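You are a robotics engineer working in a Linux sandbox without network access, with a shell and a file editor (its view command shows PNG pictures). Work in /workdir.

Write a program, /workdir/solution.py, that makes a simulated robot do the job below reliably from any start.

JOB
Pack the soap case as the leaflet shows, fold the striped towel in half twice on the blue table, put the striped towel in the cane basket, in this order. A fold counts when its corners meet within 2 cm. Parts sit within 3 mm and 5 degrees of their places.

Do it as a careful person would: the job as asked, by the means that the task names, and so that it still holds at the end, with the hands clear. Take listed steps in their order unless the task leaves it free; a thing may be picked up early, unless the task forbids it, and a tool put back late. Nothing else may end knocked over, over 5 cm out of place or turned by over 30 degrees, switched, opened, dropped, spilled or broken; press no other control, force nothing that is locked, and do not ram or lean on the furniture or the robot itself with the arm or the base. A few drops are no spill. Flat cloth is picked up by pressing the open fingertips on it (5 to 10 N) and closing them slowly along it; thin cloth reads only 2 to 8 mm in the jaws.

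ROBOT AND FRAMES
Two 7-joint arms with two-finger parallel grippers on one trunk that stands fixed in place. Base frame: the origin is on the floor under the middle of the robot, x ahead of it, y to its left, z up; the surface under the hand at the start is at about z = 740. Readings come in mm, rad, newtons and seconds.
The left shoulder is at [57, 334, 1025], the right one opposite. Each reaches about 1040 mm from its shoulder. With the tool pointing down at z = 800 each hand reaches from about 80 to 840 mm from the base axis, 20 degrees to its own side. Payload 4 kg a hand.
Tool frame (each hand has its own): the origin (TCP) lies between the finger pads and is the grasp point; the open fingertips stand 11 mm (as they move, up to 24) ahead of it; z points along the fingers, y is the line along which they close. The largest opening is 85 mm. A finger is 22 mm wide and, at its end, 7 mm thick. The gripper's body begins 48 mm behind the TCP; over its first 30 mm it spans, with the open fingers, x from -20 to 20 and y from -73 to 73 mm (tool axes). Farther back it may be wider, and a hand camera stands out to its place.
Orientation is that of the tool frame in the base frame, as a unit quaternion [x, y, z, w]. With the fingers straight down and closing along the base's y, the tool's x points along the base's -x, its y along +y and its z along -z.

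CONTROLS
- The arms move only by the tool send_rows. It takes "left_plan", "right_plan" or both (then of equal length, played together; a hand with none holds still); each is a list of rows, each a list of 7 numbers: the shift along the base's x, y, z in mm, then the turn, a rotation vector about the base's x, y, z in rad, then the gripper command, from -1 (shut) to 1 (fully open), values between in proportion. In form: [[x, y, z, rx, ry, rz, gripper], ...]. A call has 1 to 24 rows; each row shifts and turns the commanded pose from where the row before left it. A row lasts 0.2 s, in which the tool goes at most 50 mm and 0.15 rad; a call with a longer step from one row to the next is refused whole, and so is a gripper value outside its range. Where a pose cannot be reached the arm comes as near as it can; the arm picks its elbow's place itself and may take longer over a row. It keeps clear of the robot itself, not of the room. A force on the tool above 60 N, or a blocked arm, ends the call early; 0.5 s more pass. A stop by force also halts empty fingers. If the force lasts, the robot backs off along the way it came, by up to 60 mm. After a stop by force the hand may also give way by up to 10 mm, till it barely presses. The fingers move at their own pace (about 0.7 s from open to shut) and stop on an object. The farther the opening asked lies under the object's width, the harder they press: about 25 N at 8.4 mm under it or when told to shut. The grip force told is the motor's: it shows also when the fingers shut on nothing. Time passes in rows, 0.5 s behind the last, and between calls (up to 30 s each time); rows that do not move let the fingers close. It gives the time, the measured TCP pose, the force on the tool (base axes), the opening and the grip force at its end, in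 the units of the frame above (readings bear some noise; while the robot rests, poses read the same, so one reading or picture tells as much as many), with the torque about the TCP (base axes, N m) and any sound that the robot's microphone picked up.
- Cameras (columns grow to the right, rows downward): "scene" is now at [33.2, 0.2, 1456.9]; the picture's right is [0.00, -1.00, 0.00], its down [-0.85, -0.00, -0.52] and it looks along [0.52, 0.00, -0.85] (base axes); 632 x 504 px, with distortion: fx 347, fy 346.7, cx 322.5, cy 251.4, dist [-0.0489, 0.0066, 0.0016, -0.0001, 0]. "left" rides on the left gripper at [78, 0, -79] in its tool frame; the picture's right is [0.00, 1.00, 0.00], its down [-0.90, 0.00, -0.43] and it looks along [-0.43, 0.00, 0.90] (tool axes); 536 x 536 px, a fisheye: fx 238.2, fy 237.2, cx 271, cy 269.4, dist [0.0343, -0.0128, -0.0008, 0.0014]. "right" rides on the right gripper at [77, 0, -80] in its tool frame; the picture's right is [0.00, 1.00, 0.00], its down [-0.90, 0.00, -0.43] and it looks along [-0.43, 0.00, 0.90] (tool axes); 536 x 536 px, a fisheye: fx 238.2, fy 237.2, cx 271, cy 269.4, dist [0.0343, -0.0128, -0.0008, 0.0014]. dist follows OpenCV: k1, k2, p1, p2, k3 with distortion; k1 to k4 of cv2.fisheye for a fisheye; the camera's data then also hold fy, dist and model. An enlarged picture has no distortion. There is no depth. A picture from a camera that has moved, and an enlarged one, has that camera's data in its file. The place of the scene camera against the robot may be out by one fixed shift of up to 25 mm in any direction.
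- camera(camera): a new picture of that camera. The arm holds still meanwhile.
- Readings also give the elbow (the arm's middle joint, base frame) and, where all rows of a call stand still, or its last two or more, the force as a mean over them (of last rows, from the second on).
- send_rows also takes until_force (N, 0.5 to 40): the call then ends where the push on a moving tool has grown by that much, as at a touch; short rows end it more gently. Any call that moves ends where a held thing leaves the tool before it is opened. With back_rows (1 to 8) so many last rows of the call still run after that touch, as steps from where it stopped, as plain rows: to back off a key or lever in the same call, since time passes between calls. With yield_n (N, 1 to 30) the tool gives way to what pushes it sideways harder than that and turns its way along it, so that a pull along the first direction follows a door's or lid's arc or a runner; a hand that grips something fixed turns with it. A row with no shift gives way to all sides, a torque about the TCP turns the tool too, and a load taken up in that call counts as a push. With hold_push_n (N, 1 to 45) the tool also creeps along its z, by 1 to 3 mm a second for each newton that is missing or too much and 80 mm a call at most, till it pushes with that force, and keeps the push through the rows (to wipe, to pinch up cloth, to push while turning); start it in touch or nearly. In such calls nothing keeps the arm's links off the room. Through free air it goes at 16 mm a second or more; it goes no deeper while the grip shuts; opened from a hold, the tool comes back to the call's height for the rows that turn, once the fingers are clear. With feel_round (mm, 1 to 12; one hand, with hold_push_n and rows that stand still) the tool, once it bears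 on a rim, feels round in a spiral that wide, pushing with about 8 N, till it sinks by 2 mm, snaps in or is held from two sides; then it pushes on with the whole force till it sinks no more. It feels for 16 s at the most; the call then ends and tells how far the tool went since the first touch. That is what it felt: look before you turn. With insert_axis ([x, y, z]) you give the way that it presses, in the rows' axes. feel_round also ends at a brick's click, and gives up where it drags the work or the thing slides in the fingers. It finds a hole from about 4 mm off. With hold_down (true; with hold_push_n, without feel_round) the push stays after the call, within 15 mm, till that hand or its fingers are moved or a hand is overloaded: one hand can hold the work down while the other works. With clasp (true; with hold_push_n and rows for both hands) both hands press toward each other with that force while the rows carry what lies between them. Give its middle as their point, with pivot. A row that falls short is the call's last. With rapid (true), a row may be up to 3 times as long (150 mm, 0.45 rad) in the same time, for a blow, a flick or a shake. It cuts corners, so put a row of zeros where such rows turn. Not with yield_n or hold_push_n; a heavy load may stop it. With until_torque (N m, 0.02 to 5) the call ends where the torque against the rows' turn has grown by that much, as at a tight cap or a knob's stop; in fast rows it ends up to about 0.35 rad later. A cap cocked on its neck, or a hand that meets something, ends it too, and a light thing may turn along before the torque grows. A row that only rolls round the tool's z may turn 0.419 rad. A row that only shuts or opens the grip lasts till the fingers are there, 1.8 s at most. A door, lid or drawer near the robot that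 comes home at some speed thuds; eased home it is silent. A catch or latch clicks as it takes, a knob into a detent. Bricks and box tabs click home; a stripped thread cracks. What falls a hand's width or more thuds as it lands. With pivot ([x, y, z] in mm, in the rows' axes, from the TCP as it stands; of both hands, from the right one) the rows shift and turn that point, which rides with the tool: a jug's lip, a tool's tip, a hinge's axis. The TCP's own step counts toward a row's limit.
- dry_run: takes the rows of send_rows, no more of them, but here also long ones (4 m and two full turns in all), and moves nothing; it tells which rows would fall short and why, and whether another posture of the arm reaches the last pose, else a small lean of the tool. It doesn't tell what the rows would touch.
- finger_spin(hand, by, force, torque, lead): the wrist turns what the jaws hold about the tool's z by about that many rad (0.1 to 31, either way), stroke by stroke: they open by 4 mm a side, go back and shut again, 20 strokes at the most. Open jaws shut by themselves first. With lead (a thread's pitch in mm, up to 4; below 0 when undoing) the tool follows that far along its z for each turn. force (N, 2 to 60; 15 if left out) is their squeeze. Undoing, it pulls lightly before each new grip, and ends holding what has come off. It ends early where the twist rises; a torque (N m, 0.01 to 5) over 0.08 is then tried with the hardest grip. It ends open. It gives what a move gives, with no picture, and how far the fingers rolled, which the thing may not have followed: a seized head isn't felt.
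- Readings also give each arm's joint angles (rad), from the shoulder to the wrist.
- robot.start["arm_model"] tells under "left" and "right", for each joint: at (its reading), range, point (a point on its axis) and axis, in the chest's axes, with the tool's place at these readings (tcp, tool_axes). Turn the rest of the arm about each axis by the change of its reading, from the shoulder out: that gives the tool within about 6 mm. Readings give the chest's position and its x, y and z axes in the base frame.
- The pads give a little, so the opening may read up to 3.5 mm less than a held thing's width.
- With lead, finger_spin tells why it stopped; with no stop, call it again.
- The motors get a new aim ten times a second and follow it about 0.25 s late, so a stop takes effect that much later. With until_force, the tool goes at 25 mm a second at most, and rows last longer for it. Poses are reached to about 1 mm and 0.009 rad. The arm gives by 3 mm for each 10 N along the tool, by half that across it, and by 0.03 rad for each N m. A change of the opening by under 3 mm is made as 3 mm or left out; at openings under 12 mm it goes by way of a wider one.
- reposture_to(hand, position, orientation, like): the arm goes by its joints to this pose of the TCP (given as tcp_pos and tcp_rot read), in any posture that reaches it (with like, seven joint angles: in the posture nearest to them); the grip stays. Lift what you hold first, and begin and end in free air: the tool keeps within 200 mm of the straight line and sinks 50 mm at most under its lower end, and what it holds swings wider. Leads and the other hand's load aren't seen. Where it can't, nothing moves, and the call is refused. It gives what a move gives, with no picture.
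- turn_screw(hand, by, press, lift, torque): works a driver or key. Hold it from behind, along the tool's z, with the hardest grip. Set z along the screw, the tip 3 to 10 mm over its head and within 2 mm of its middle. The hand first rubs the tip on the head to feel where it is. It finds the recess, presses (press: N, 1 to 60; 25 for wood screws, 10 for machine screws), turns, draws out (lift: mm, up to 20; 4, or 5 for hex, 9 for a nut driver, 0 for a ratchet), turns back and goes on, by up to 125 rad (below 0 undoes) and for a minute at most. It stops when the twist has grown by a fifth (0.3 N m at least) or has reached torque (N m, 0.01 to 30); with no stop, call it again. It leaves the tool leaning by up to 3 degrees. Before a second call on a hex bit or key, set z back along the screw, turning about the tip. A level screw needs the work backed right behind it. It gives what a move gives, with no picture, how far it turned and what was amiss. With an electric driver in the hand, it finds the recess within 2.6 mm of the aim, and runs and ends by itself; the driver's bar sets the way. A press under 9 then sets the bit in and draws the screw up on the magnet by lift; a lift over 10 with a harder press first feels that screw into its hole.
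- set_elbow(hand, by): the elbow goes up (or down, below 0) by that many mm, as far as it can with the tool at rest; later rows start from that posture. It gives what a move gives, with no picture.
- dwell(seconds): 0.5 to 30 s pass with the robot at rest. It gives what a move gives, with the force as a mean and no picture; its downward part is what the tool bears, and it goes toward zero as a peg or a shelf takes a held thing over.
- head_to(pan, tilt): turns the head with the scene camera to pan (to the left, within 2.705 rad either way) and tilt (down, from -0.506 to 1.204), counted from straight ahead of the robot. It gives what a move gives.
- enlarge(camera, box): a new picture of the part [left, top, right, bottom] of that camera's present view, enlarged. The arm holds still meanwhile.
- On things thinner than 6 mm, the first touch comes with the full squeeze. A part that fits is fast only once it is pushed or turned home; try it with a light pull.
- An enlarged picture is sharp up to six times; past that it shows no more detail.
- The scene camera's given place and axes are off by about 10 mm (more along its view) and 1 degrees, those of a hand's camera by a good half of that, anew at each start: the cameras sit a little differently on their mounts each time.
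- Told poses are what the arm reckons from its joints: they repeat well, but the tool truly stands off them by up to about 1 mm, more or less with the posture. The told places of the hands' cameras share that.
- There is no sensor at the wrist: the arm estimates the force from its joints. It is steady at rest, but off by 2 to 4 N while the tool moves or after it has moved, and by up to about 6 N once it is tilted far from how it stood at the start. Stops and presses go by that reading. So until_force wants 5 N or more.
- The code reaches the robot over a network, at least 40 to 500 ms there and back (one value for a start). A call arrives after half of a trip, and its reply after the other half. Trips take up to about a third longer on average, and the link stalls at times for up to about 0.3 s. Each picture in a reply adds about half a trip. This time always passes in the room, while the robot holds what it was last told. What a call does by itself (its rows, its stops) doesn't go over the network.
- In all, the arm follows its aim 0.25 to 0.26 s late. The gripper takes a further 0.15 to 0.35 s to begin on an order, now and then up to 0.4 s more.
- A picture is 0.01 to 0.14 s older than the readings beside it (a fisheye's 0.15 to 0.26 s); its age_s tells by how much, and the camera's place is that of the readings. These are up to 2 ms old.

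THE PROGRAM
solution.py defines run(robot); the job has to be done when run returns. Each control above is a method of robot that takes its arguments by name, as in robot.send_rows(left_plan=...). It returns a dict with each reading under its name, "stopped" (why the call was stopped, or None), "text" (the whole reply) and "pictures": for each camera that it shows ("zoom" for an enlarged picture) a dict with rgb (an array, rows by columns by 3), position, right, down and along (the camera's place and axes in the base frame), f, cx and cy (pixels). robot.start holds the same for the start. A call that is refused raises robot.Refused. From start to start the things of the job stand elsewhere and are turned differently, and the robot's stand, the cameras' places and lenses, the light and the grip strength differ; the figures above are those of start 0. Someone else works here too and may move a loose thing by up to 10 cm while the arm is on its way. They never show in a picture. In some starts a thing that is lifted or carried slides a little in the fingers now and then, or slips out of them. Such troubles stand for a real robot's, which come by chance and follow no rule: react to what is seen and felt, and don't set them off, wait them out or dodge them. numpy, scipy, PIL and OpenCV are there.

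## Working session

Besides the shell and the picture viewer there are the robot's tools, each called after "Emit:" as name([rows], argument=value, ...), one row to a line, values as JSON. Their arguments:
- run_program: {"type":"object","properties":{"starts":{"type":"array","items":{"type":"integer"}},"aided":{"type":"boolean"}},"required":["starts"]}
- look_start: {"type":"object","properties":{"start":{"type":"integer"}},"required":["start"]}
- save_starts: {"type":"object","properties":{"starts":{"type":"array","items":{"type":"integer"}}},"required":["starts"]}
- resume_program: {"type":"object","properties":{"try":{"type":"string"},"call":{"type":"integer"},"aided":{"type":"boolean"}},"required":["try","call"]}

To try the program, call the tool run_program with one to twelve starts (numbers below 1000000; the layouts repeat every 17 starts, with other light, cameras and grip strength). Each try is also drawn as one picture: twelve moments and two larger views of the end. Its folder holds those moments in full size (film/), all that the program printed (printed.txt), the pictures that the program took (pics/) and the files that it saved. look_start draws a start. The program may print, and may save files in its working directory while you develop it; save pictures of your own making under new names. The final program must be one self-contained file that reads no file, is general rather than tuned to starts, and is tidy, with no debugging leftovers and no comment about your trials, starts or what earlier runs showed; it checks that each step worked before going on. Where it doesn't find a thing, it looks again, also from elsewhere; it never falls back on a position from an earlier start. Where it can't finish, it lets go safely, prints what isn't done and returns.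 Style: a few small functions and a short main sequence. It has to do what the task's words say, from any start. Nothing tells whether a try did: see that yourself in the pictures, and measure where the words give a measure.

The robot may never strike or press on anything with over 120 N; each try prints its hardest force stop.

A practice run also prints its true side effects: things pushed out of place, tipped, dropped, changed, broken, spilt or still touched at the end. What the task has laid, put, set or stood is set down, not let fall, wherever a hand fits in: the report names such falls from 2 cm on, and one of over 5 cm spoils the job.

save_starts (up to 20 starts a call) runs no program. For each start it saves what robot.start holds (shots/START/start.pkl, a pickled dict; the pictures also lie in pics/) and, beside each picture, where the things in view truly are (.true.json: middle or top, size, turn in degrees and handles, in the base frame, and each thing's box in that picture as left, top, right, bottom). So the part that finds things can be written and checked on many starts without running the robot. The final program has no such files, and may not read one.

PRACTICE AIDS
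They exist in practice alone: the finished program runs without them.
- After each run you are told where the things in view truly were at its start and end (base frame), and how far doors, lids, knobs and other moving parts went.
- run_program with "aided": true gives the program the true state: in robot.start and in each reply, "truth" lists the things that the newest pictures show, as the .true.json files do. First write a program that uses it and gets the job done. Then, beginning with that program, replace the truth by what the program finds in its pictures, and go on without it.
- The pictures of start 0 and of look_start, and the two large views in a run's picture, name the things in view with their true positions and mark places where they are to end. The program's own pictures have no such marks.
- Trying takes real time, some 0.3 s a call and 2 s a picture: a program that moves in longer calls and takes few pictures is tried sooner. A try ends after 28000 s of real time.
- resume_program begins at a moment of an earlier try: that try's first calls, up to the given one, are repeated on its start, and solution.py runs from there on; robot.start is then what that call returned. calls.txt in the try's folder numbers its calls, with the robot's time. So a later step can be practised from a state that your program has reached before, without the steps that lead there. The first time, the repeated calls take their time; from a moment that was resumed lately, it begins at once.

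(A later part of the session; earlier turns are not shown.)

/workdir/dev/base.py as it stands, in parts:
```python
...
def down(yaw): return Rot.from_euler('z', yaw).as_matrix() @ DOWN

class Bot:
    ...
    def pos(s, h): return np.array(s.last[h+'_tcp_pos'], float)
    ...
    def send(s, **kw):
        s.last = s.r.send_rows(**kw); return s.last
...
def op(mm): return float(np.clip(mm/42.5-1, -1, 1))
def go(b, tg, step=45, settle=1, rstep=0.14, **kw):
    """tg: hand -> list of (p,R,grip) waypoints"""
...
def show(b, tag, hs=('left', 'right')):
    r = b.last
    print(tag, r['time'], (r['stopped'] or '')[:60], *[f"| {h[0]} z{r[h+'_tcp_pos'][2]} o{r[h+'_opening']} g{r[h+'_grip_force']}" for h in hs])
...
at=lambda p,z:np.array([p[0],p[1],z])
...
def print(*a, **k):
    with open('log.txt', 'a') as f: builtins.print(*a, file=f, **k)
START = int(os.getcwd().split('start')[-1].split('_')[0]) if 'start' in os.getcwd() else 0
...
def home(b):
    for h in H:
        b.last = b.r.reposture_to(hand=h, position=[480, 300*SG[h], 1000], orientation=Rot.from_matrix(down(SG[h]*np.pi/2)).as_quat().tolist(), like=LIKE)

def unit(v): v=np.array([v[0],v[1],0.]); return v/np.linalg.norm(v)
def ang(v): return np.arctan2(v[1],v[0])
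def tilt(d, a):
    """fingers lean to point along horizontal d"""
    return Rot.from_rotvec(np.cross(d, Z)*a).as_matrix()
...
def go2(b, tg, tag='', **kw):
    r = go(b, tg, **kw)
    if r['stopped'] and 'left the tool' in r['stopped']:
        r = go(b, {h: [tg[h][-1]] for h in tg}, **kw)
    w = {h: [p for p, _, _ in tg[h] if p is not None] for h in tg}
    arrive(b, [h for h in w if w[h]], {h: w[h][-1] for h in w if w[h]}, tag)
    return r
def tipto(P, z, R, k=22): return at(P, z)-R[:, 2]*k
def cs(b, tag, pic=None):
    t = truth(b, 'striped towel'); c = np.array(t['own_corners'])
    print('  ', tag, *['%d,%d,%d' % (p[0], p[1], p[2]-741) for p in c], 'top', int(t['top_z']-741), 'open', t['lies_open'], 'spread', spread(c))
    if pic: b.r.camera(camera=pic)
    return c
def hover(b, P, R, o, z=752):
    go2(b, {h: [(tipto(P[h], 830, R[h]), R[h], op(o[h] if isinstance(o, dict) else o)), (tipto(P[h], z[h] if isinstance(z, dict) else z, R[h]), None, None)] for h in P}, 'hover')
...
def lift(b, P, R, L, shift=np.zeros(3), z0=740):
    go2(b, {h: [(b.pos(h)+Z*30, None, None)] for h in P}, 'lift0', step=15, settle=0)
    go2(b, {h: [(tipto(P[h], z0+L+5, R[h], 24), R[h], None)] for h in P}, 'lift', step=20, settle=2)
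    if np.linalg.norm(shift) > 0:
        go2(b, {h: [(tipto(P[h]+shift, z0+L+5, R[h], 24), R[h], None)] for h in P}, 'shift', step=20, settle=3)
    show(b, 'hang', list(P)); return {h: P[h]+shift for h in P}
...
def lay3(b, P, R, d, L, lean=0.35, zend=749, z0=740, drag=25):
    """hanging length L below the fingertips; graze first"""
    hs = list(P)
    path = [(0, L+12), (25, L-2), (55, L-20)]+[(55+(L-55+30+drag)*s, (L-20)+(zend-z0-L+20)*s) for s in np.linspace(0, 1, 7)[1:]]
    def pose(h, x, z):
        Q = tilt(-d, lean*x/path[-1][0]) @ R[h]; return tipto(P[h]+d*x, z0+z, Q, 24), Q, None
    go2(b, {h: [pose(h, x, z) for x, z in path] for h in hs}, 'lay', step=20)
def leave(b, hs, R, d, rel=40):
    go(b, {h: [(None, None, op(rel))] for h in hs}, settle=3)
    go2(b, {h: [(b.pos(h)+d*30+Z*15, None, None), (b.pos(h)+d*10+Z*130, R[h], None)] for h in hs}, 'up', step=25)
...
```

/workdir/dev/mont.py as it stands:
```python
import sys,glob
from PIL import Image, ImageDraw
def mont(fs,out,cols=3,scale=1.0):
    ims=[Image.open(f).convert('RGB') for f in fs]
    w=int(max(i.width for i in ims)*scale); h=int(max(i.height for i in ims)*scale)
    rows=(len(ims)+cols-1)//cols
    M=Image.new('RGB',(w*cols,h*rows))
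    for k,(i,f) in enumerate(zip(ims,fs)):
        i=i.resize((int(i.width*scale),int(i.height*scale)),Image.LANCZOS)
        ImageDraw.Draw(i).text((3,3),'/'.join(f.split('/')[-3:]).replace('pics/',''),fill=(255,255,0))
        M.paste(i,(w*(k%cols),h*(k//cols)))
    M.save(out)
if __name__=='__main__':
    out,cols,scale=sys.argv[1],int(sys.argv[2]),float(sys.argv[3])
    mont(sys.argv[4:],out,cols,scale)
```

View /workdir/my/a.png

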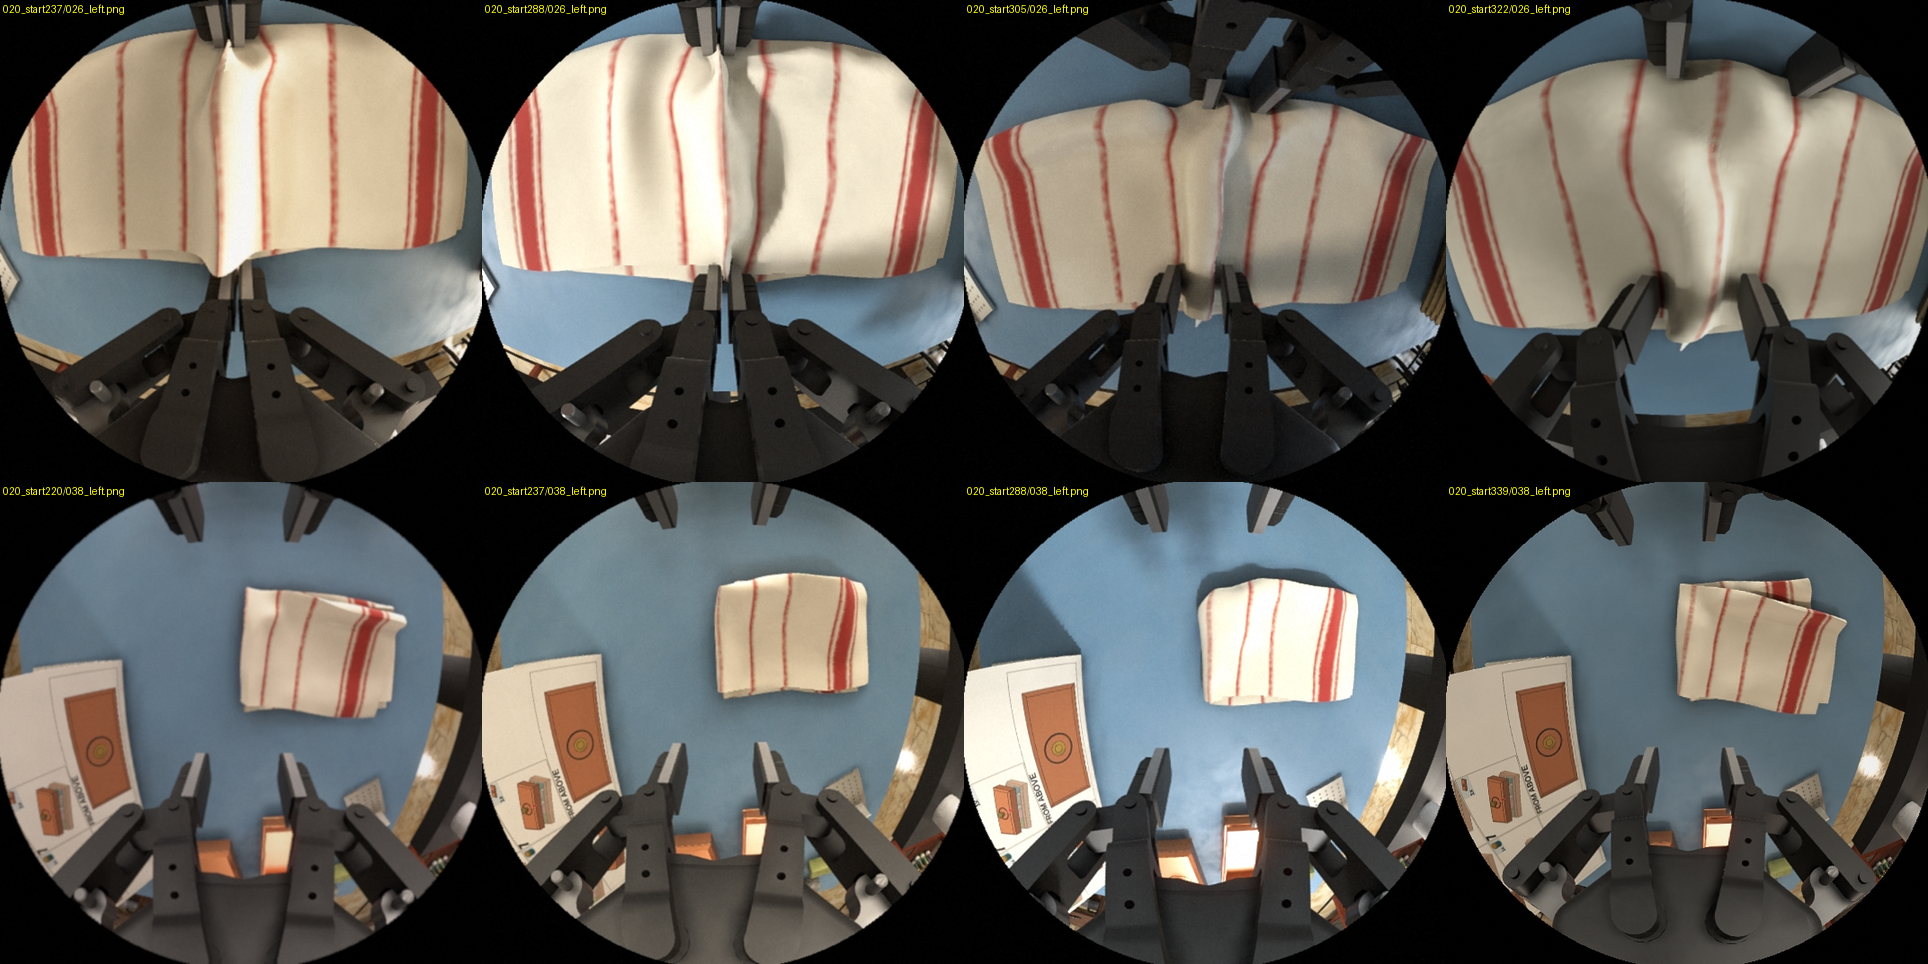

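```bash
cd /workdir && cat >> dev/base.py <<'EOF'
def press(b, hs, rows, F):
    """rows with hold_push, continuing after spurious stops"""
    import re
    while rows:
        r = b.send(**{h+'_plan': rows[:24] for h in hs}, hold_push_n=F); n = 24
        if r['stopped']:
            m = re.search(r'row (\d+)', r['stopped']); n = int(m.group(1)) if m else 24
            if 'left the tool' not in r['stopped']: print('STOP', r['stopped'][:80]); return
        rows = rows[n:]
def pinch2(b, hs, o, F=7, d=(0, 0, 0), step=6):
    press(b, hs, [[0]*6+[op(o)]]*8, F)
    os_ = list(np.linspace(o, 15, int(round((o-15)/step))+1))+[0]
    rows = [(np.array(d, float)*(p-max(q, 4))/2).tolist()+[0, 0, 0, op(q)] for p, q in zip(os_, os_[1:])]+[[0]*6+[-1]]*3
    press(b, hs, rows, F)
    for h in hs: b.grip[h] = -1
    show(b, 'pinch', hs)
def jog(b, h, E, d, push, yaw, o=70, F=6):
    """outer finger's face starts at E and moves by push along d; the inner one stays"""
    R = {h: down(yaw)}; A = at(E, 0)+d*o/2
    hover(b, {h: A}, R, o, z=748)
    press(b, [h], [[0]*6+[op(o)]]*6, F); n = int(np.ceil(push/5))
    press(b, [h], [(d*push/n/2).tolist()+[0, 0, 0, op(x)] for x in np.linspace(o, o-push, n+1)[1:]]+[[0]*6+[op(o-push)]]*3, F)
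    b.grip[h] = op(o-push); cs(b, 'pushed', h)
    go(b, {h: [(b.pos(h)+Z*8-d*4, None, op(o-push+8)), (b.pos(h)+Z*90, None, None)]}, step=15); return cs(b, 'free', h)
EOF
cat > dev/e4.py <<'EOF'
def main(robot):
    b=Bot(robot); X=np.array([1.,0,0]); Y=np.array([0,1.,0])
    go(b,{'left':[([450,330,950],down(1.5),None)],'right':[(None,down(-np.pi),None)]})
    c=cs(b,'start')
    c=jog(b,'right',[c[:,0].max()+5,c[:,1].max()+6],-Y,np.ptp(c[:,1])+6+4,-np.pi)
    c=jog(b,'right',[c[:,0].min()-6,c[:,1].min()-5],X,np.ptp(c[:,0])+6+4,-np.pi/2)
EOF
cat dev/base.py dev/e4.py > solution.py
```

```text
(no output)
```

Emit:
resume_program(try="020_start220", call=27, aided=true)

```text
start 220: the program ran to its end; ended at 108 s after 18 calls; force stops 0; side effects: none; picture: runs/021_start220/film.png
truly, at the start (base frame, mm): copper soap case middle [591.0, 302.0, 756.0], turned -89.0 degrees; soap strainer middle [437.0, 235.0, 761.0], turned 119.0 degrees; laurel soap middle [458.0, 397.0, 757.0], turned 101.0 degrees; rose soap middle [537.0, 437.0, 757.0], turned 123.0 degrees; pumice stone middle [455.0, 482.0, 757.0], turned 86.0 degrees; henna pot middle [618.0, 509.0, 757.0], turned -173.0 degrees; copper case lid middle [708.0, 364.0, 769.0], turned -80.0 degrees; striped towel middle [587.0, -70.0, 741.0], its own corners [[445.0, 140.0, 741.0], [443.0, -262.0, 741.0], [720.0, -273.0, 741.0], [722.0, 127.0, 741.0]], 100% lying open; blue table top [700.0, -20.0, 740.0], turned -90.0 degrees; hamam basket top [577.0, -427.0, 745.0], turned -91.0 degrees; leaflet middle [920.0, 177.0, 873.0], turned -94.0 degrees
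truly, at the end (base frame, mm): copper soap case middle [591.0, 302.0, 756.0], turned -89.0 degrees; soap strainer middle [437.0, 235.0, 761.0], turned 119.0 degrees; laurel soap middle [458.0, 397.0, 757.0], turned 101.0 degrees; rose soap middle [537.0, 437.0, 757.0], turned 123.0 degrees; pumice stone middle [455.0, 482.0, 757.0], turned 86.0 degrees; henna pot middle [618.0, 509.0, 757.0], turned -173.0 degrees; copper case lid middle [708.0, 364.0, 769.0], turned -80.0 degrees; striped towel middle [562.0, -28.0, 745.0], its own corners [[463.0, 37.0, 741.0], [480.0, 46.0, 748.0], [472.0, 21.0, 743.0], [486.0, 20.0, 743.0]], 27% lying open; blue table top [700.0, -20.0, 740.0], turned -90.0 degrees; hamam basket top [577.0, -427.0, 745.0], turned -91.0 degrees; leaflet middle [920.0, 177.0, 873.0], turned -94.0 degrees
```

```bash
cd /workdir && cat runs/021*/log.txt; python3 dev/mont.py my/a.png 4 0.9 runs/021*/pics/*[1-9]_right.png runs/021*/pics/*[1-9]0_right.png
```

```text
   start 463,36,0 481,50,0 459,26,3 465,22,2 top 27 open 0.27 spread 33
   pushed 465,32,0 483,37,0 464,17,13 466,18,1 top 29 open 0.27 spread 30
   free 464,38,0 482,48,0 461,24,4 466,24,2 top 28 open 0.27 spread 32
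   pushed 464,38,0 486,46,18 490,25,4 488,21,1 top 29 open 0.27 spread 30
   free 463,37,0 480,46,7 472,21,2 486,20,2 top 29 open 0.27 spread 29
Traceback (most recent call last):
  File "/workdir/dev/mont.py", line 15, in <module>
    mont(sys.argv[4:],out,cols,scale)
    ~~~~^^^^^^^^^^^^^^^^^^^^^^^^^^^^^
  File "/workdir/dev/mont.py", line 4, in mont
    ims=[Image.open(f).convert('RGB') for f in fs]
         ~~~~~~~~~~^^^
    fp = builtins.open(filename, "rb")
FileNotFoundError: [Errno 2] No such file or directory: 'runs/021*/pics/*[1-9]0_right.png'
```

View /workdir/my/a.png

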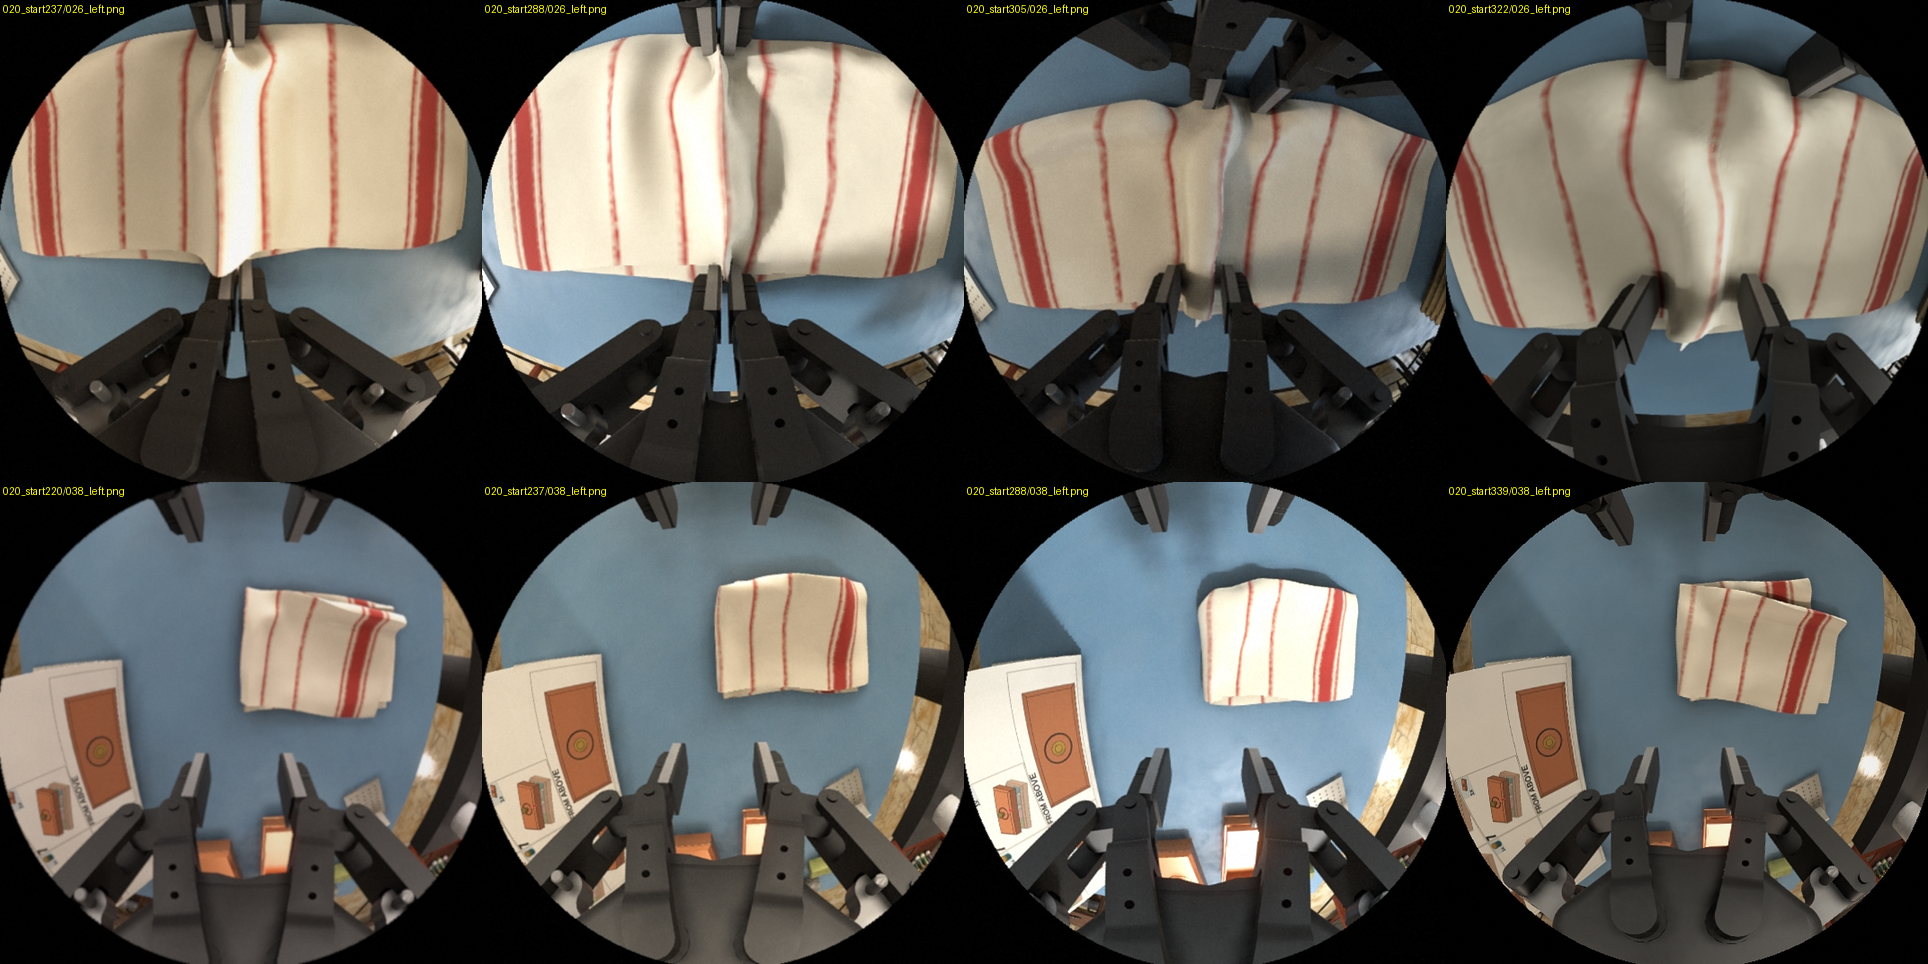

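```bash
cd /workdir && python3 dev/mont.py my/a.png 4 0.8 $(ls runs/021*/pics/*_right.png | tail -4)
```

```text
(no output)
```

View /workdir/my/a.png

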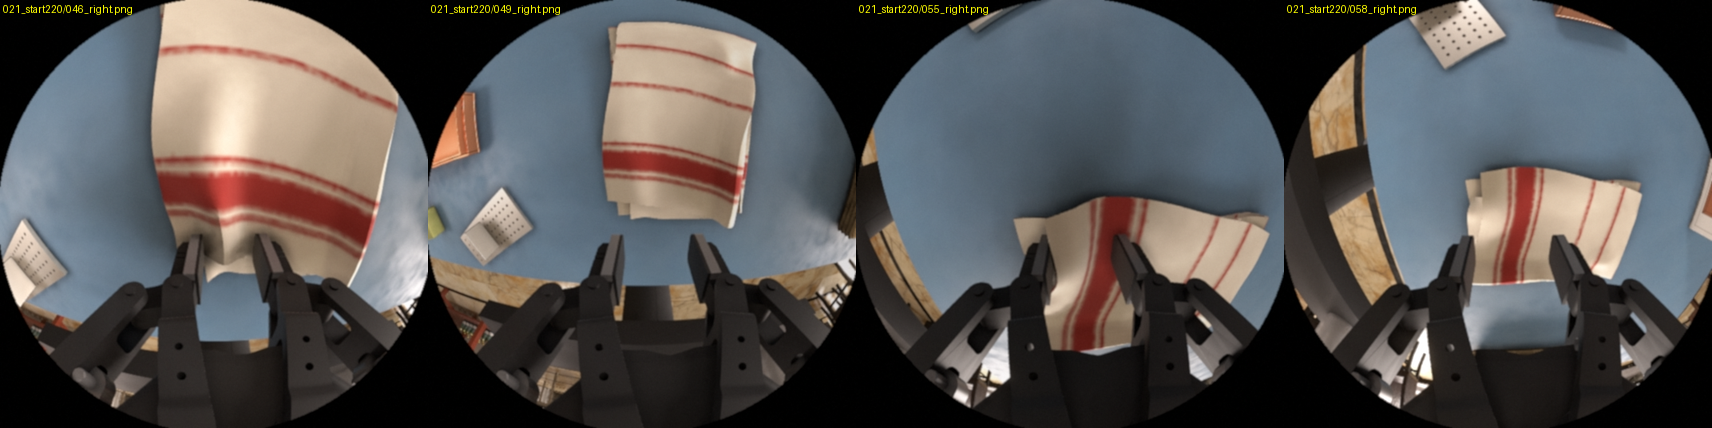

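```bash
cd /workdir
python3 - <<'EOF'
import json,glob
for n in range(17):
    T={t['name']:t for t in json.load(open(f'/workdir/shots/{n}/pics/000_scene.true.json'))} if 0 else None
    f=glob.glob(f'/workdir/shots/{n}/pics/*scene.true.json')[0]; d=json.load(open(f)); d=d if isinstance(d,list) else d.get('things',d)
    T={t['name']:t for t in d}
    g=lambda k:[int(x) for x in (T[k].get('middle') or T[k].get('top'))[:2]]+[int(T[k].get('turn',T[k].get('turned',T[k].get('turn_deg',0))))] if k in T else None
    print(n,'case',g('copper soap case'),'towel',g('striped towel'),'basket',g('hamam basket'),'table',g('blue table'))
print(T['copper soap case'])
EOF
```

```text
Traceback (most recent call last):
  File "<stdin>", line 7, in <module>
  File "<stdin>", line 6, in <lambda>
TypeError: 'NoneType' object is not subscriptable
```

```bash
cd /workdir && head -c 700 shots/0/pics/*scene.true.json
```

```text
{"time_s": 0.0, "things": [{"name": "copper soap case", "centre": [551.0, 253.0, 756.0], "size": [175.0, 79.0, 32.0], "yaw": -86.0, "tilt": 0, "foot_top_z": [740.0, 772.0], "box": [181, 204, 255, 238]}, {"name": "soap strainer", "centre": [434.0, 226.0, 761.0], "size": [161.0, 65.0, 42.0], "yaw": -87.0, "tilt": 0, "foot_top_z": [740.0, 782.0], "box": [187, 245, 259, 276]}, {"name": "laurel soap", "centre": [609.0, 495.0, 757.0], "size": [33.0, 52.0, 34.0], "yaw": 88.0, "tilt": 0, "foot_top_z": [740.0, 774.0], "box": [120, 190, 143, 212]}, {"name": "rose soap", "centre": [688.0, 474.0, 757.0], "size": [33.0, 52.0, 34.0], "yaw": 161.0, "tilt": 0, "foot_top_z": [740.0, 774.0], "box": [134, 169,
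```

```bash
cd /workdir && python3 - <<'EOF'
import json,glob
for n in range(17):
    f=glob.glob(f'/workdir/shots/{n}/pics/*scene.true.json')[0]; T={t['name']:t for t in json.load(open(f))['things']}
    g=lambda k:[int(x) for x in (T[k].get('centre') or T[k].get('top'))[:2]]+[int(T[k].get('yaw',0))] if k in T else None
    print(n,'case',g('copper soap case'),'towel',g('striped towel'),'basket',g('hamam basket'),'table',g('blue table'))
EOF
```

```text
0 case [551, 253, -86] towel [547, -65, 0] basket [604, -418, -89] table [700, -20, -90]
1 case [564, 273, -94] towel [596, -67, 0] basket [542, -417, -85] table [700, -20, -90]
2 case [592, 217, -88] towel [599, -119, 0] basket [655, -466, -81] table [750, -70, -90]
3 case [598, 331, -93] towel [653, -6, 0] basket [573, -345, -84] table [750, 30, -90]
4 case [604, 452, -171] towel [620, -111, 0] basket [683, -460, -87] table [750, -70, -90]
5 case [550, 194, 87] towel [536, -146, 0] basket [624, -521, -67] table [700, -120, -90]
6 case [564, 241, -85] towel [563, -69, 0] basket [618, -430, -64] table [700, -20, -90]
7 case [597, 359, -86] towel [600, 1, 0] basket [680, -337, -94] table [750, 30, -90]
8 case [539, 154, -87] towel [560, -150, 0] basket [581, -533, -73] table [700, -120, -90]
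9 case [604, 203, -99] towel [649, -118, 0] basket [635, -458, -76] table [750, -70, -90]
10 case [564, 225, -99] towel [600, -112, 0] basket [562, -476, -104] table [700, -70, -90]
11 case [589, 248, -75] towel [579, -69, 0] basket [614, -440, -117] table [700, -20, -90]
12 case [561, 268, -88] towel [604, -62, 0] basket [653, -432, -103] table [700, -20, -90]
13 case [553, 304, -85] towel [594, -16, 0] basket [562, -390, -71] table [700, 30, -90]
14 case [592, 254, -84] towel [599, -44, 0] basket [732, -415, -101] table [750, -20, -90]
15 case [604, 310, -89] towel [652, -54, 0] basket [651, -405, -101] table [750, -20, -90]
16 case [591, 302, -89] towel [587, -70, 0] basket [577, -427, -91] table [700, -20, -90]
```

```bash
cd /workdir && cat >> dev/base.py <<'EOF'
def foldA(b, robot, xend=590, inset=10, F=7, o=50, off=0, yend=None):
    T = {t['name']: t for t in robot.start['truth']}; c = np.array(T['striped towel']['own_corners'])
    nl, nr, fr, fl = c
    ey = unit(nl+fl-nr-fr); ex = np.cross(ey, Z); yaw = ang(ex)
    R = {'left': down(yaw+np.pi/2), 'right': down(yaw-np.pi/2)}
    P = {'left': (fl+nl)/2-ey*(inset+6)+ex*off, 'right': (fr+nr)/2+ey*(inset-6)+ex*off}
    hover(b, P, R, o); pinch2(b, H, o, F)
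    P = lift(b, P, R, 132, ex*(xend-175-c[:, 0].mean())+ey*(0 if yend is None else yend-c[:, 1].mean()))
    lay3(b, P, R, ex, 120); leave(b, H, R, ex); c = cs(b, 'FOLD1')
    return c, ex, ey, yaw
EOF
cat > dev/e3.py <<'EOF'
def main(robot):
    b=Bot(robot); home(b); V=START//17%12
    v=[(50,8,-1,0),(50,8,-1,1),(36,2,-1,0),(36,2,-1,2),(50,-4,-1,2),(50,8,0,3)][V%6]
    print('V',V,v); o,ins,sl,rel=v
    c,ex,ey,yaw=foldA(b,robot,570,yend=-30)
    E=c[2]  # FR
    R={'left':tilt(ex,.1)@down(yaw+np.pi),'right':tilt(-ex,.1)@down(yaw-np.pi)}
    P={'left':E+ex*12+ey*(ins+o/2+3),'right':E+ex*128+ey*(ins+o/2)}
    go(b,{'left':[(at(P['left']+ey*230,880),down(yaw+2.4),None),(None,R['left'],None)],'right':[(at(P['right']-ey*100,880),down(yaw-2.4),None),(None,R['right'],None)]})
    hover(b,P,R,o); pinch2(b,H,o,7,-ey*sl); cs(b,'pinched','left')
    P={h:b.pos(h)+R[h][:,2]*24 for h in H}
    crest=ins+o/2+3
    yend=(c[0]+c[3])@ey/2-crest-17-8; D=yend-P['left']@ey; lean=.3 if rel==1 else 0; ze=768 if rel==3 else 750
    def pose(h,s):
        Q=tilt(-ey,lean*max(0,2*s-1))@R[h]; return tipto(P[h]+ey*D*s,741+(ze-741)*s+110*np.sin(np.pi*s)**.9,Q,24),Q,None
    go2(b,{h:[pose(h,s) for s in np.linspace(0,1,13)[1:]] for h in H},'carry',step=20,settle=2); show(b,'end'); cs(b,'carried','left')
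    if rel==2:
        go(b,{h:[(b.pos(h)+ey*30,None,op(60))] for h in H},step=8,settle=3); cs(b,'opened','left')
        go(b,{h:[(b.pos(h)+ey*35+Z*4,None,None)] for h in H},step=8)
    else:
        go(b,{h:[(None,None,op(70))] for h in H},settle=4); cs(b,'opened','left')
    go(b,{h:[(b.pos(h)+Z*100,R[h],None)] for h in H},step=20); cs(b,'FOLD2','left')
EOF
cat dev/base.py dev/e3.py > solution.py
```

```text
(no output)
```

Emit:
run_program(starts=[220,237,254,271,288,305], aided=true)

```text
start 220: the program ran to its end; ended at 69 s after 28 calls; force stops 0; side effects: none; picture: runs/022_start220/film.png
truly, at the start (base frame, mm): copper soap case middle [591.0, 302.0, 756.0], turned -89.0 degrees; soap strainer middle [437.0, 235.0, 761.0], turned 119.0 degrees; laurel soap middle [458.0, 397.0, 757.0], turned 101.0 degrees; rose soap middle [537.0, 437.0, 757.0], turned 123.0 degrees; pumice stone middle [455.0, 482.0, 757.0], turned 86.0 degrees; henna pot middle [618.0, 509.0, 757.0], turned -173.0 degrees; copper case lid middle [708.0, 364.0, 769.0], turned -80.0 degrees; striped towel middle [587.0, -70.0, 741.0], its own corners [[445.0, 140.0, 741.0], [443.0, -262.0, 741.0], [720.0, -273.0, 741.0], [722.0, 127.0, 741.0]], 100% lying open; blue table top [700.0, -20.0, 740.0], turned -90.0 degrees; hamam basket top [577.0, -427.0, 745.0], turned -91.0 degrees; leaflet middle [920.0, 177.0, 873.0], turned -94.0 degrees
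truly, at the end (base frame, mm): copper soap case middle [591.0, 302.0, 756.0], turned -89.0 degrees; soap strainer middle [437.0, 235.0, 761.0], turned 119.0 degrees; laurel soap middle [458.0, 397.0, 757.0], turned 101.0 degrees; rose soap middle [537.0, 437.0, 757.0], turned 123.0 degrees; pumice stone middle [455.0, 482.0, 757.0], turned 86.0 degrees; henna pot middle [618.0, 509.0, 757.0], turned -173.0 degrees; copper case lid middle [708.0, 364.0, 769.0], turned -80.0 degrees; striped towel middle [511.0, 58.0, 745.0], its own corners [[454.0, 177.0, 756.0], [463.0, 84.0, 748.0], [476.0, 32.0, 746.0], [457.0, 161.0, 749.0]], 29% lying open; blue table top [700.0, -20.0, 740.0], turned -90.0 degrees; leaflet middle [920.0, 177.0, 873.0], turned -94.0 degrees

start 237: the program ran to its end; ended at 60 s after 20 calls; force stops 0; side effects: hamam towel is still touched; picture: runs/022_start237/film.png
truly, at the start (base frame, mm): copper soap case middle [591.0, 302.0, 756.0], turned -89.0 degrees; soap strainer middle [437.0, 235.0, 761.0], turned 119.0 degrees; laurel soap middle [458.0, 397.0, 757.0], turned 101.0 degrees; rose soap middle [537.0, 437.0, 757.0], turned 123.0 degrees; pumice stone middle [455.0, 482.0, 757.0], turned 86.0 degrees; henna pot middle [618.0, 509.0, 757.0], turned -173.0 degrees; copper case lid middle [708.0, 364.0, 769.0], turned -80.0 degrees; striped towel middle [587.0, -70.0, 741.0], its own corners [[445.0, 140.0, 741.0], [443.0, -262.0, 741.0], [720.0, -273.0, 741.0], [722.0, 127.0, 741.0]], 100% lying open; blue table top [700.0, -20.0, 740.0], turned -90.0 degrees; hamam basket top [577.0, -427.0, 745.0], turned -91.0 degrees; cane basket middle [577.0, -427.0, 760.0], turned -91.0 degrees
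truly, at the end (base frame, mm): copper soap case middle [591.0, 302.0, 756.0], turned -89.0 degrees; soap strainer middle [437.0, 235.0, 761.0], turned 119.0 degrees; laurel soap middle [458.0, 397.0, 757.0], turned 101.0 degrees; rose soap middle [537.0, 437.0, 757.0], turned 123.0 degrees; pumice stone middle [455.0, 482.0, 757.0], turned 86.0 degrees; henna pot middle [618.0, 509.0, 757.0], turned -173.0 degrees; copper case lid middle [708.0, 364.0, 769.0], turned -80.0 degrees; striped towel middle [515.0, 50.0, 750.0], its own corners [[451.0, 171.0, 756.0], [453.0, 78.0, 759.0], [471.0, 24.0, 747.0], [456.0, 158.0, 748.0]], 28% lying open; blue table top [700.0, -20.0, 740.0], turned -90.0 degrees; hamam basket top [577.0, -427.0, 745.0], turned -91.0 degrees; leaflet middle [920.0, 177.0, 873.0], turned -94.0 degrees

start 254: the program ran to its end; ended at 68 s after 28 calls; force stops 0; side effects: none; picture: runs/022_start254/film.png
truly, at the start (base frame, mm): copper soap case middle [591.0, 302.0, 756.0], turned -89.0 degrees; soap strainer middle [437.0, 235.0, 761.0], turned 119.0 degrees; laurel soap middle [458.0, 396.0, 757.0], turned 101.0 degrees; rose soap middle [537.0, 437.0, 757.0], turned 122.0 degrees; pumice stone middle [455.0, 482.0, 757.0], turned 86.0 degrees; henna pot middle [618.0, 509.0, 757.0], turned -173.0 degrees; copper case lid middle [708.0, 363.0, 769.0], turned -80.0 degrees; striped towel middle [586.0, -70.0, 741.0], its own corners [[445.0, 139.0, 741.0], [443.0, -262.0, 741.0], [720.0, -274.0, 741.0], [722.0, 127.0, 741.0]], 100% lying open; blue table top [700.0, -20.0, 740.0], turned -90.0 degrees; hamam basket top [576.0, -428.0, 745.0], turned -91.0 degrees
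truly, at the end (base frame, mm): copper soap case middle [591.0, 302.0, 756.0], turned -89.0 degrees; soap strainer middle [437.0, 235.0, 761.0], turned 119.0 degrees; laurel soap middle [458.0, 396.0, 757.0], turned 101.0 degrees; rose soap middle [537.0, 437.0, 757.0], turned 122.0 degrees; pumice stone middle [455.0, 482.0, 757.0], turned 86.0 degrees; henna pot middle [618.0, 509.0, 757.0], turned -173.0 degrees; copper case lid middle [708.0, 363.0, 769.0], turned -80.0 degrees; striped towel middle [495.0, 45.0, 747.0], its own corners [[444.0, 175.0, 758.0], [442.0, 120.0, 756.0], [411.0, -55.0, 741.0], [453.0, 164.0, 751.0]], 32% lying open; blue table top [700.0, -20.0, 740.0], turned -90.0 degrees; leaflet middle [920.0, 176.0, 873.0], turned -94.0 degrees

start 271: the program ran to its end; ended at 59 s after 29 calls; force stops 0; side effects: none; picture: runs/022_start271/film.png
truly, at the start (base frame, mm): copper soap case middle [591.0, 302.0, 756.0], turned -89.0 degrees; soap strainer middle [437.0, 235.0, 761.0], turned 119.0 degrees; laurel soap middle [458.0, 396.0, 757.0], turned 101.0 degrees; rose soap middle [537.0, 437.0, 757.0], turned 122.0 degrees; pumice stone middle [455.0, 482.0, 757.0], turned 86.0 degrees; henna pot middle [618.0, 509.0, 757.0], turned -173.0 degrees; copper case lid middle [708.0, 363.0, 769.0], turned -80.0 degrees; striped towel middle [586.0, -70.0, 741.0], its own corners [[445.0, 139.0, 741.0], [443.0, -262.0, 741.0], [720.0, -274.0, 741.0], [722.0, 127.0, 741.0]], 100% lying open; blue table top [700.0, -20.0, 740.0], turned -90.0 degrees; hamam basket top [576.0, -428.0, 745.0], turned -91.0 degrees
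truly, at the end (base frame, mm): copper soap case middle [591.0, 302.0, 756.0], turned -89.0 degrees; soap strainer middle [437.0, 235.0, 761.0], turned 119.0 degrees; laurel soap middle [458.0, 396.0, 757.0], turned 101.0 degrees; rose soap middle [537.0, 437.0, 757.0], turned 122.0 degrees; pumice stone middle [455.0, 482.0, 757.0], turned 86.0 degrees; henna pot middle [618.0, 509.0, 757.0], turned -173.0 degrees; copper case lid middle [708.0, 363.0, 769.0], turned -80.0 degrees; striped towel middle [496.0, 58.0, 748.0], its own corners [[453.0, 192.0, 754.0], [456.0, 144.0, 759.0], [371.0, -20.0, 741.0], [454.0, 175.0, 751.0]], 36% lying open; blue table top [700.0, -20.0, 740.0], turned -90.0 degrees; hamam basket top [576.0, -428.0, 745.0], turned -91.0 degrees; leaflet middle [920.0, 176.0, 873.0], turned -94.0 degrees

start 288: the program ran to its end; ended at 64 s after 29 calls; force stops 0; side effects: none; picture: runs/022_start288/film.png
truly, at the start (base frame, mm): copper soap case middle [591.0, 302.0, 756.0], turned -89.0 degrees; soap strainer middle [437.0, 235.0, 761.0], turned 119.0 degrees; laurel soap middle [458.0, 396.0, 757.0], turned 101.0 degrees; rose soap middle [537.0, 437.0, 757.0], turned 122.0 degrees; pumice stone middle [455.0, 482.0, 757.0], turned 86.0 degrees; henna pot middle [618.0, 509.0, 757.0], turned -173.0 degrees; copper case lid middle [708.0, 363.0, 769.0], turned -80.0 degrees; striped towel middle [586.0, -70.0, 741.0], its own corners [[445.0, 139.0, 741.0], [443.0, -262.0, 741.0], [720.0, -274.0, 741.0], [722.0, 127.0, 741.0]], 100% lying open; blue table top [700.0, -20.0, 740.0], turned -90.0 degrees; hamam basket top [576.0, -428.0, 745.0], turned -91.0 degrees
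truly, at the end (base frame, mm): copper soap case middle [591.0, 302.0, 756.0], turned -89.0 degrees; soap strainer middle [432.0, 264.0, 761.0], turned 120.0 degrees; laurel soap middle [458.0, 396.0, 757.0], turned 101.0 degrees; rose soap middle [537.0, 437.0, 757.0], turned 122.0 degrees; pumice stone middle [455.0, 482.0, 757.0], turned 86.0 degrees; henna pot middle [618.0, 509.0, 757.0], turned -173.0 degrees; copper case lid middle [708.0, 363.0, 769.0], turned -80.0 degrees; striped towel middle [501.0, 101.0, 745.0], its own corners [[462.0, 229.0, 753.0], [466.0, 189.0, 767.0], [466.0, 93.0, 747.0], [462.0, 212.0, 750.0]], 29% lying open; blue table top [700.0, -20.0, 740.0], turned -90.0 degrees; hamam basket top [576.0, -428.0, 745.0], turned -91.0 degrees; leaflet middle [920.0, 176.0, 873.0], turned -94.0 degrees

start 305: the program ran to its end; ended at 77 s after 29 calls; force stops 0; side effects: none; picture: runs/022_start305/film.png
truly, at the start (base frame, mm): copper soap case middle [591.0, 302.0, 756.0], turned -89.0 degrees; soap strainer middle [437.0, 235.0, 761.0], turned 119.0 degrees; laurel soap middle [458.0, 396.0, 757.0], turned 101.0 degrees; rose soap middle [537.0, 437.0, 757.0], turned 122.0 degrees; pumice stone middle [455.0, 482.0, 757.0], turned 86.0 degrees; henna pot middle [618.0, 509.0, 757.0], turned -173.0 degrees; copper case lid middle [708.0, 363.0, 769.0], turned -80.0 degrees; striped towel middle [586.0, -70.0, 741.0], its own corners [[445.0, 139.0, 741.0], [443.0, -262.0, 741.0], [720.0, -274.0, 741.0], [722.0, 127.0, 741.0]], 100% lying open; blue table top [700.0, -20.0, 740.0], turned -90.0 degrees; hamam basket top [576.0, -428.0, 745.0], turned -91.0 degrees
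truly, at the end (base frame, mm): copper soap case middle [591.0, 302.0, 756.0], turned -89.0 degrees; soap strainer middle [437.0, 235.0, 761.0], turned 119.0 degrees; laurel soap middle [458.0, 396.0, 757.0], turned 101.0 degrees; rose soap middle [537.0, 437.0, 757.0], turned 122.0 degrees; pumice stone middle [455.0, 482.0, 757.0], turned 86.0 degrees; henna pot middle [618.0, 509.0, 757.0], turned -173.0 degrees; copper case lid middle [708.0, 363.0, 769.0], turned -80.0 degrees; striped towel middle [497.0, 42.0, 748.0], its own corners [[458.0, 183.0, 752.0], [450.0, 108.0, 746.0], [399.0, -60.0, 741.0], [450.0, 150.0, 741.0]], 35% lying open; blue table top [700.0, -20.0, 740.0], turned -90.0 degrees; hamam basket top [576.0, -428.0, 745.0], turned -91.0 degrees; leaflet middle [920.0, 176.0, 873.0], turned -94.0 degrees
```

```bash
cd /workdir && for f in runs/022*/log.txt; do sed -n '1p;4,$p' $f; done; python3 dev/mont.py my/a.png 6 0.62 $(for k in 1 2 4; do for d in runs/022*; do ls $d/pics/0[1-9]*_left.png | sed -n ${k}p; done; done)
```

```text
V 0 (50, 8, -1, 0)
   FOLD1 454,175,15 448,-224,1 452,-234,0 460,163,8 top 16 open 0.54 spread 409
pinch 54.9  | l z767.6 o6.5 g18.4 | r z765.4 o4.1 g23.7
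   pinched 451,169,15 454,-173,4 464,-230,0 457,159,8 top 19 open 0.5 spread 399
end 62.3  | l z770.2 o6.1 g17.6 | r z769.4 o4.1 g24.2
   carried 459,180,14 457,112,7 477,41,21 461,164,8 top 27 open 0.28 spread 140
   opened 454,177,15 463,84,7 478,30,5 457,161,8 top 34 open 0.29 spread 149
   FOLD2 454,177,15 463,84,7 476,32,5 457,161,8 top 28 open 0.29 spread 147
V 1 (50, 8, -1, 1)
   FOLD1 454,175,15 449,-225,1 454,-235,0 458,161,8 top 16 open 0.54 spread 410
pinch 51.3  | l z767.3 o2.4 g36.3 | r z765.3 o3.7 g6.2
   pinched 451,169,14 450,-188,1 460,-229,0 456,158,7 top 21 open 0.51 spread 398
   SHORT carry left 27 [470.1  97.3 793.5] [0.0, 0.723, -0.565, 1.974, 0.525, 0.353, -0.878]
V 2 (36, 2, -1, 0)
   FOLD1 454,176,16 449,-223,1 453,-232,0 459,164,9 top 17 open 0.53 spread 408
pinch 54.7  | l z766.9 o3.2 g19.7 | r z765.7 o0.0 g0.9
   pinched 450,172,15 451,-189,5 459,-229,0 458,162,8 top 30 open 0.51 spread 401
end 61.7  | l z770.6 o2.8 g18.2 | r z770.3 o0.0 g0.6
   carried 448,178,18 453,127,8 409,-52,0 457,167,10 top 37 open 0.32 spread 234
   opened 444,175,17 434,102,16 411,-55,0 453,164,10 top 39 open 0.32 spread 233
   FOLD2 444,175,17 442,120,15 411,-55,0 453,164,10 top 38 open 0.32 spread 233
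V 3 (36, 2, -1, 2)
   FOLD1 455,177,15 448,-223,1 455,-236,0 457,163,9 top 16 open 0.54 spread 413
pinch 46.7 stopped in row 8 (right hand): the held thing left the tool; | l z767.7 o2.6 g34.0 | r z765.8 o0.0 g27.0
   pinched 451,170,14 449,-194,1 456,-238,0 453,157,8 top 20 open 0.54 spread 408
end 53.6  | l z773.3 o2.6 g33.6 | r z773.1 o0.0 g27.2
   carried 451,174,13 452,125,7 374,-37,0 453,159,8 top 40 open 0.37 spread 225
   opened 453,192,11 453,147,19 371,-20,0 454,175,9 top 39 open 0.36 spread 228
   FOLD2 453,192,13 456,144,18 371,-20,0 454,175,10 top 39 open 0.36 spread 228
V 4 (50, -4, -1, 2)
   FOLD1 454,177,16 447,-223,1 451,-234,0 458,164,9 top 16 open 0.54 spread 411
pinch 51.0  | l z766.9 o6.5 g3.1 | r z765.9 o6.1 g4.8
   pinched 451,172,15 452,-186,2 459,-234,0 456,161,8 top 19 open 0.53 spread 406
end 57.9  | l z771.6 o2.5 g33.3 | r z771.9 o7.2 g8.3
   carried 453,179,16 458,127,6 468,69,22 457,164,9 top 26 open 0.28 spread 111
   opened 462,230,9 467,187,27 476,85,6 462,212,8 top 31 open 0.29 spread 146
   FOLD2 462,229,12 466,189,26 466,93,6 462,212,9 top 30 open 0.29 spread 136
V 5 (50, 8, 0, 3)
   FOLD1 454,176,15 448,-223,1 455,-233,0 460,162,8 top 17 open 0.53 spread 409
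pinch 64.5  | l z767.2 o6.8 g3.2 | r z765.3 o8.1 g6.8
   pinched 439,154,8 453,-210,2 461,-242,0 449,146,0 top 28 open 0.5 spread 397
STOP stopped in row 3 (right hand): the held thing left the tool; the commanded pose is now the
end 70.8  | l z791.0 o2.4 g29.5 | r z792.4 o0.0 g16.5
   carried 458,183,11 451,104,11 399,-60,0 450,150,0 top 45 open 0.35 spread 250
   opened 458,183,11 450,108,5 399,-60,0 450,150,0 top 42 open 0.35 spread 250
   FOLD2 458,183,11 450,108,5 399,-60,0 450,150,0 top 42 open 0.35 spread 250
```

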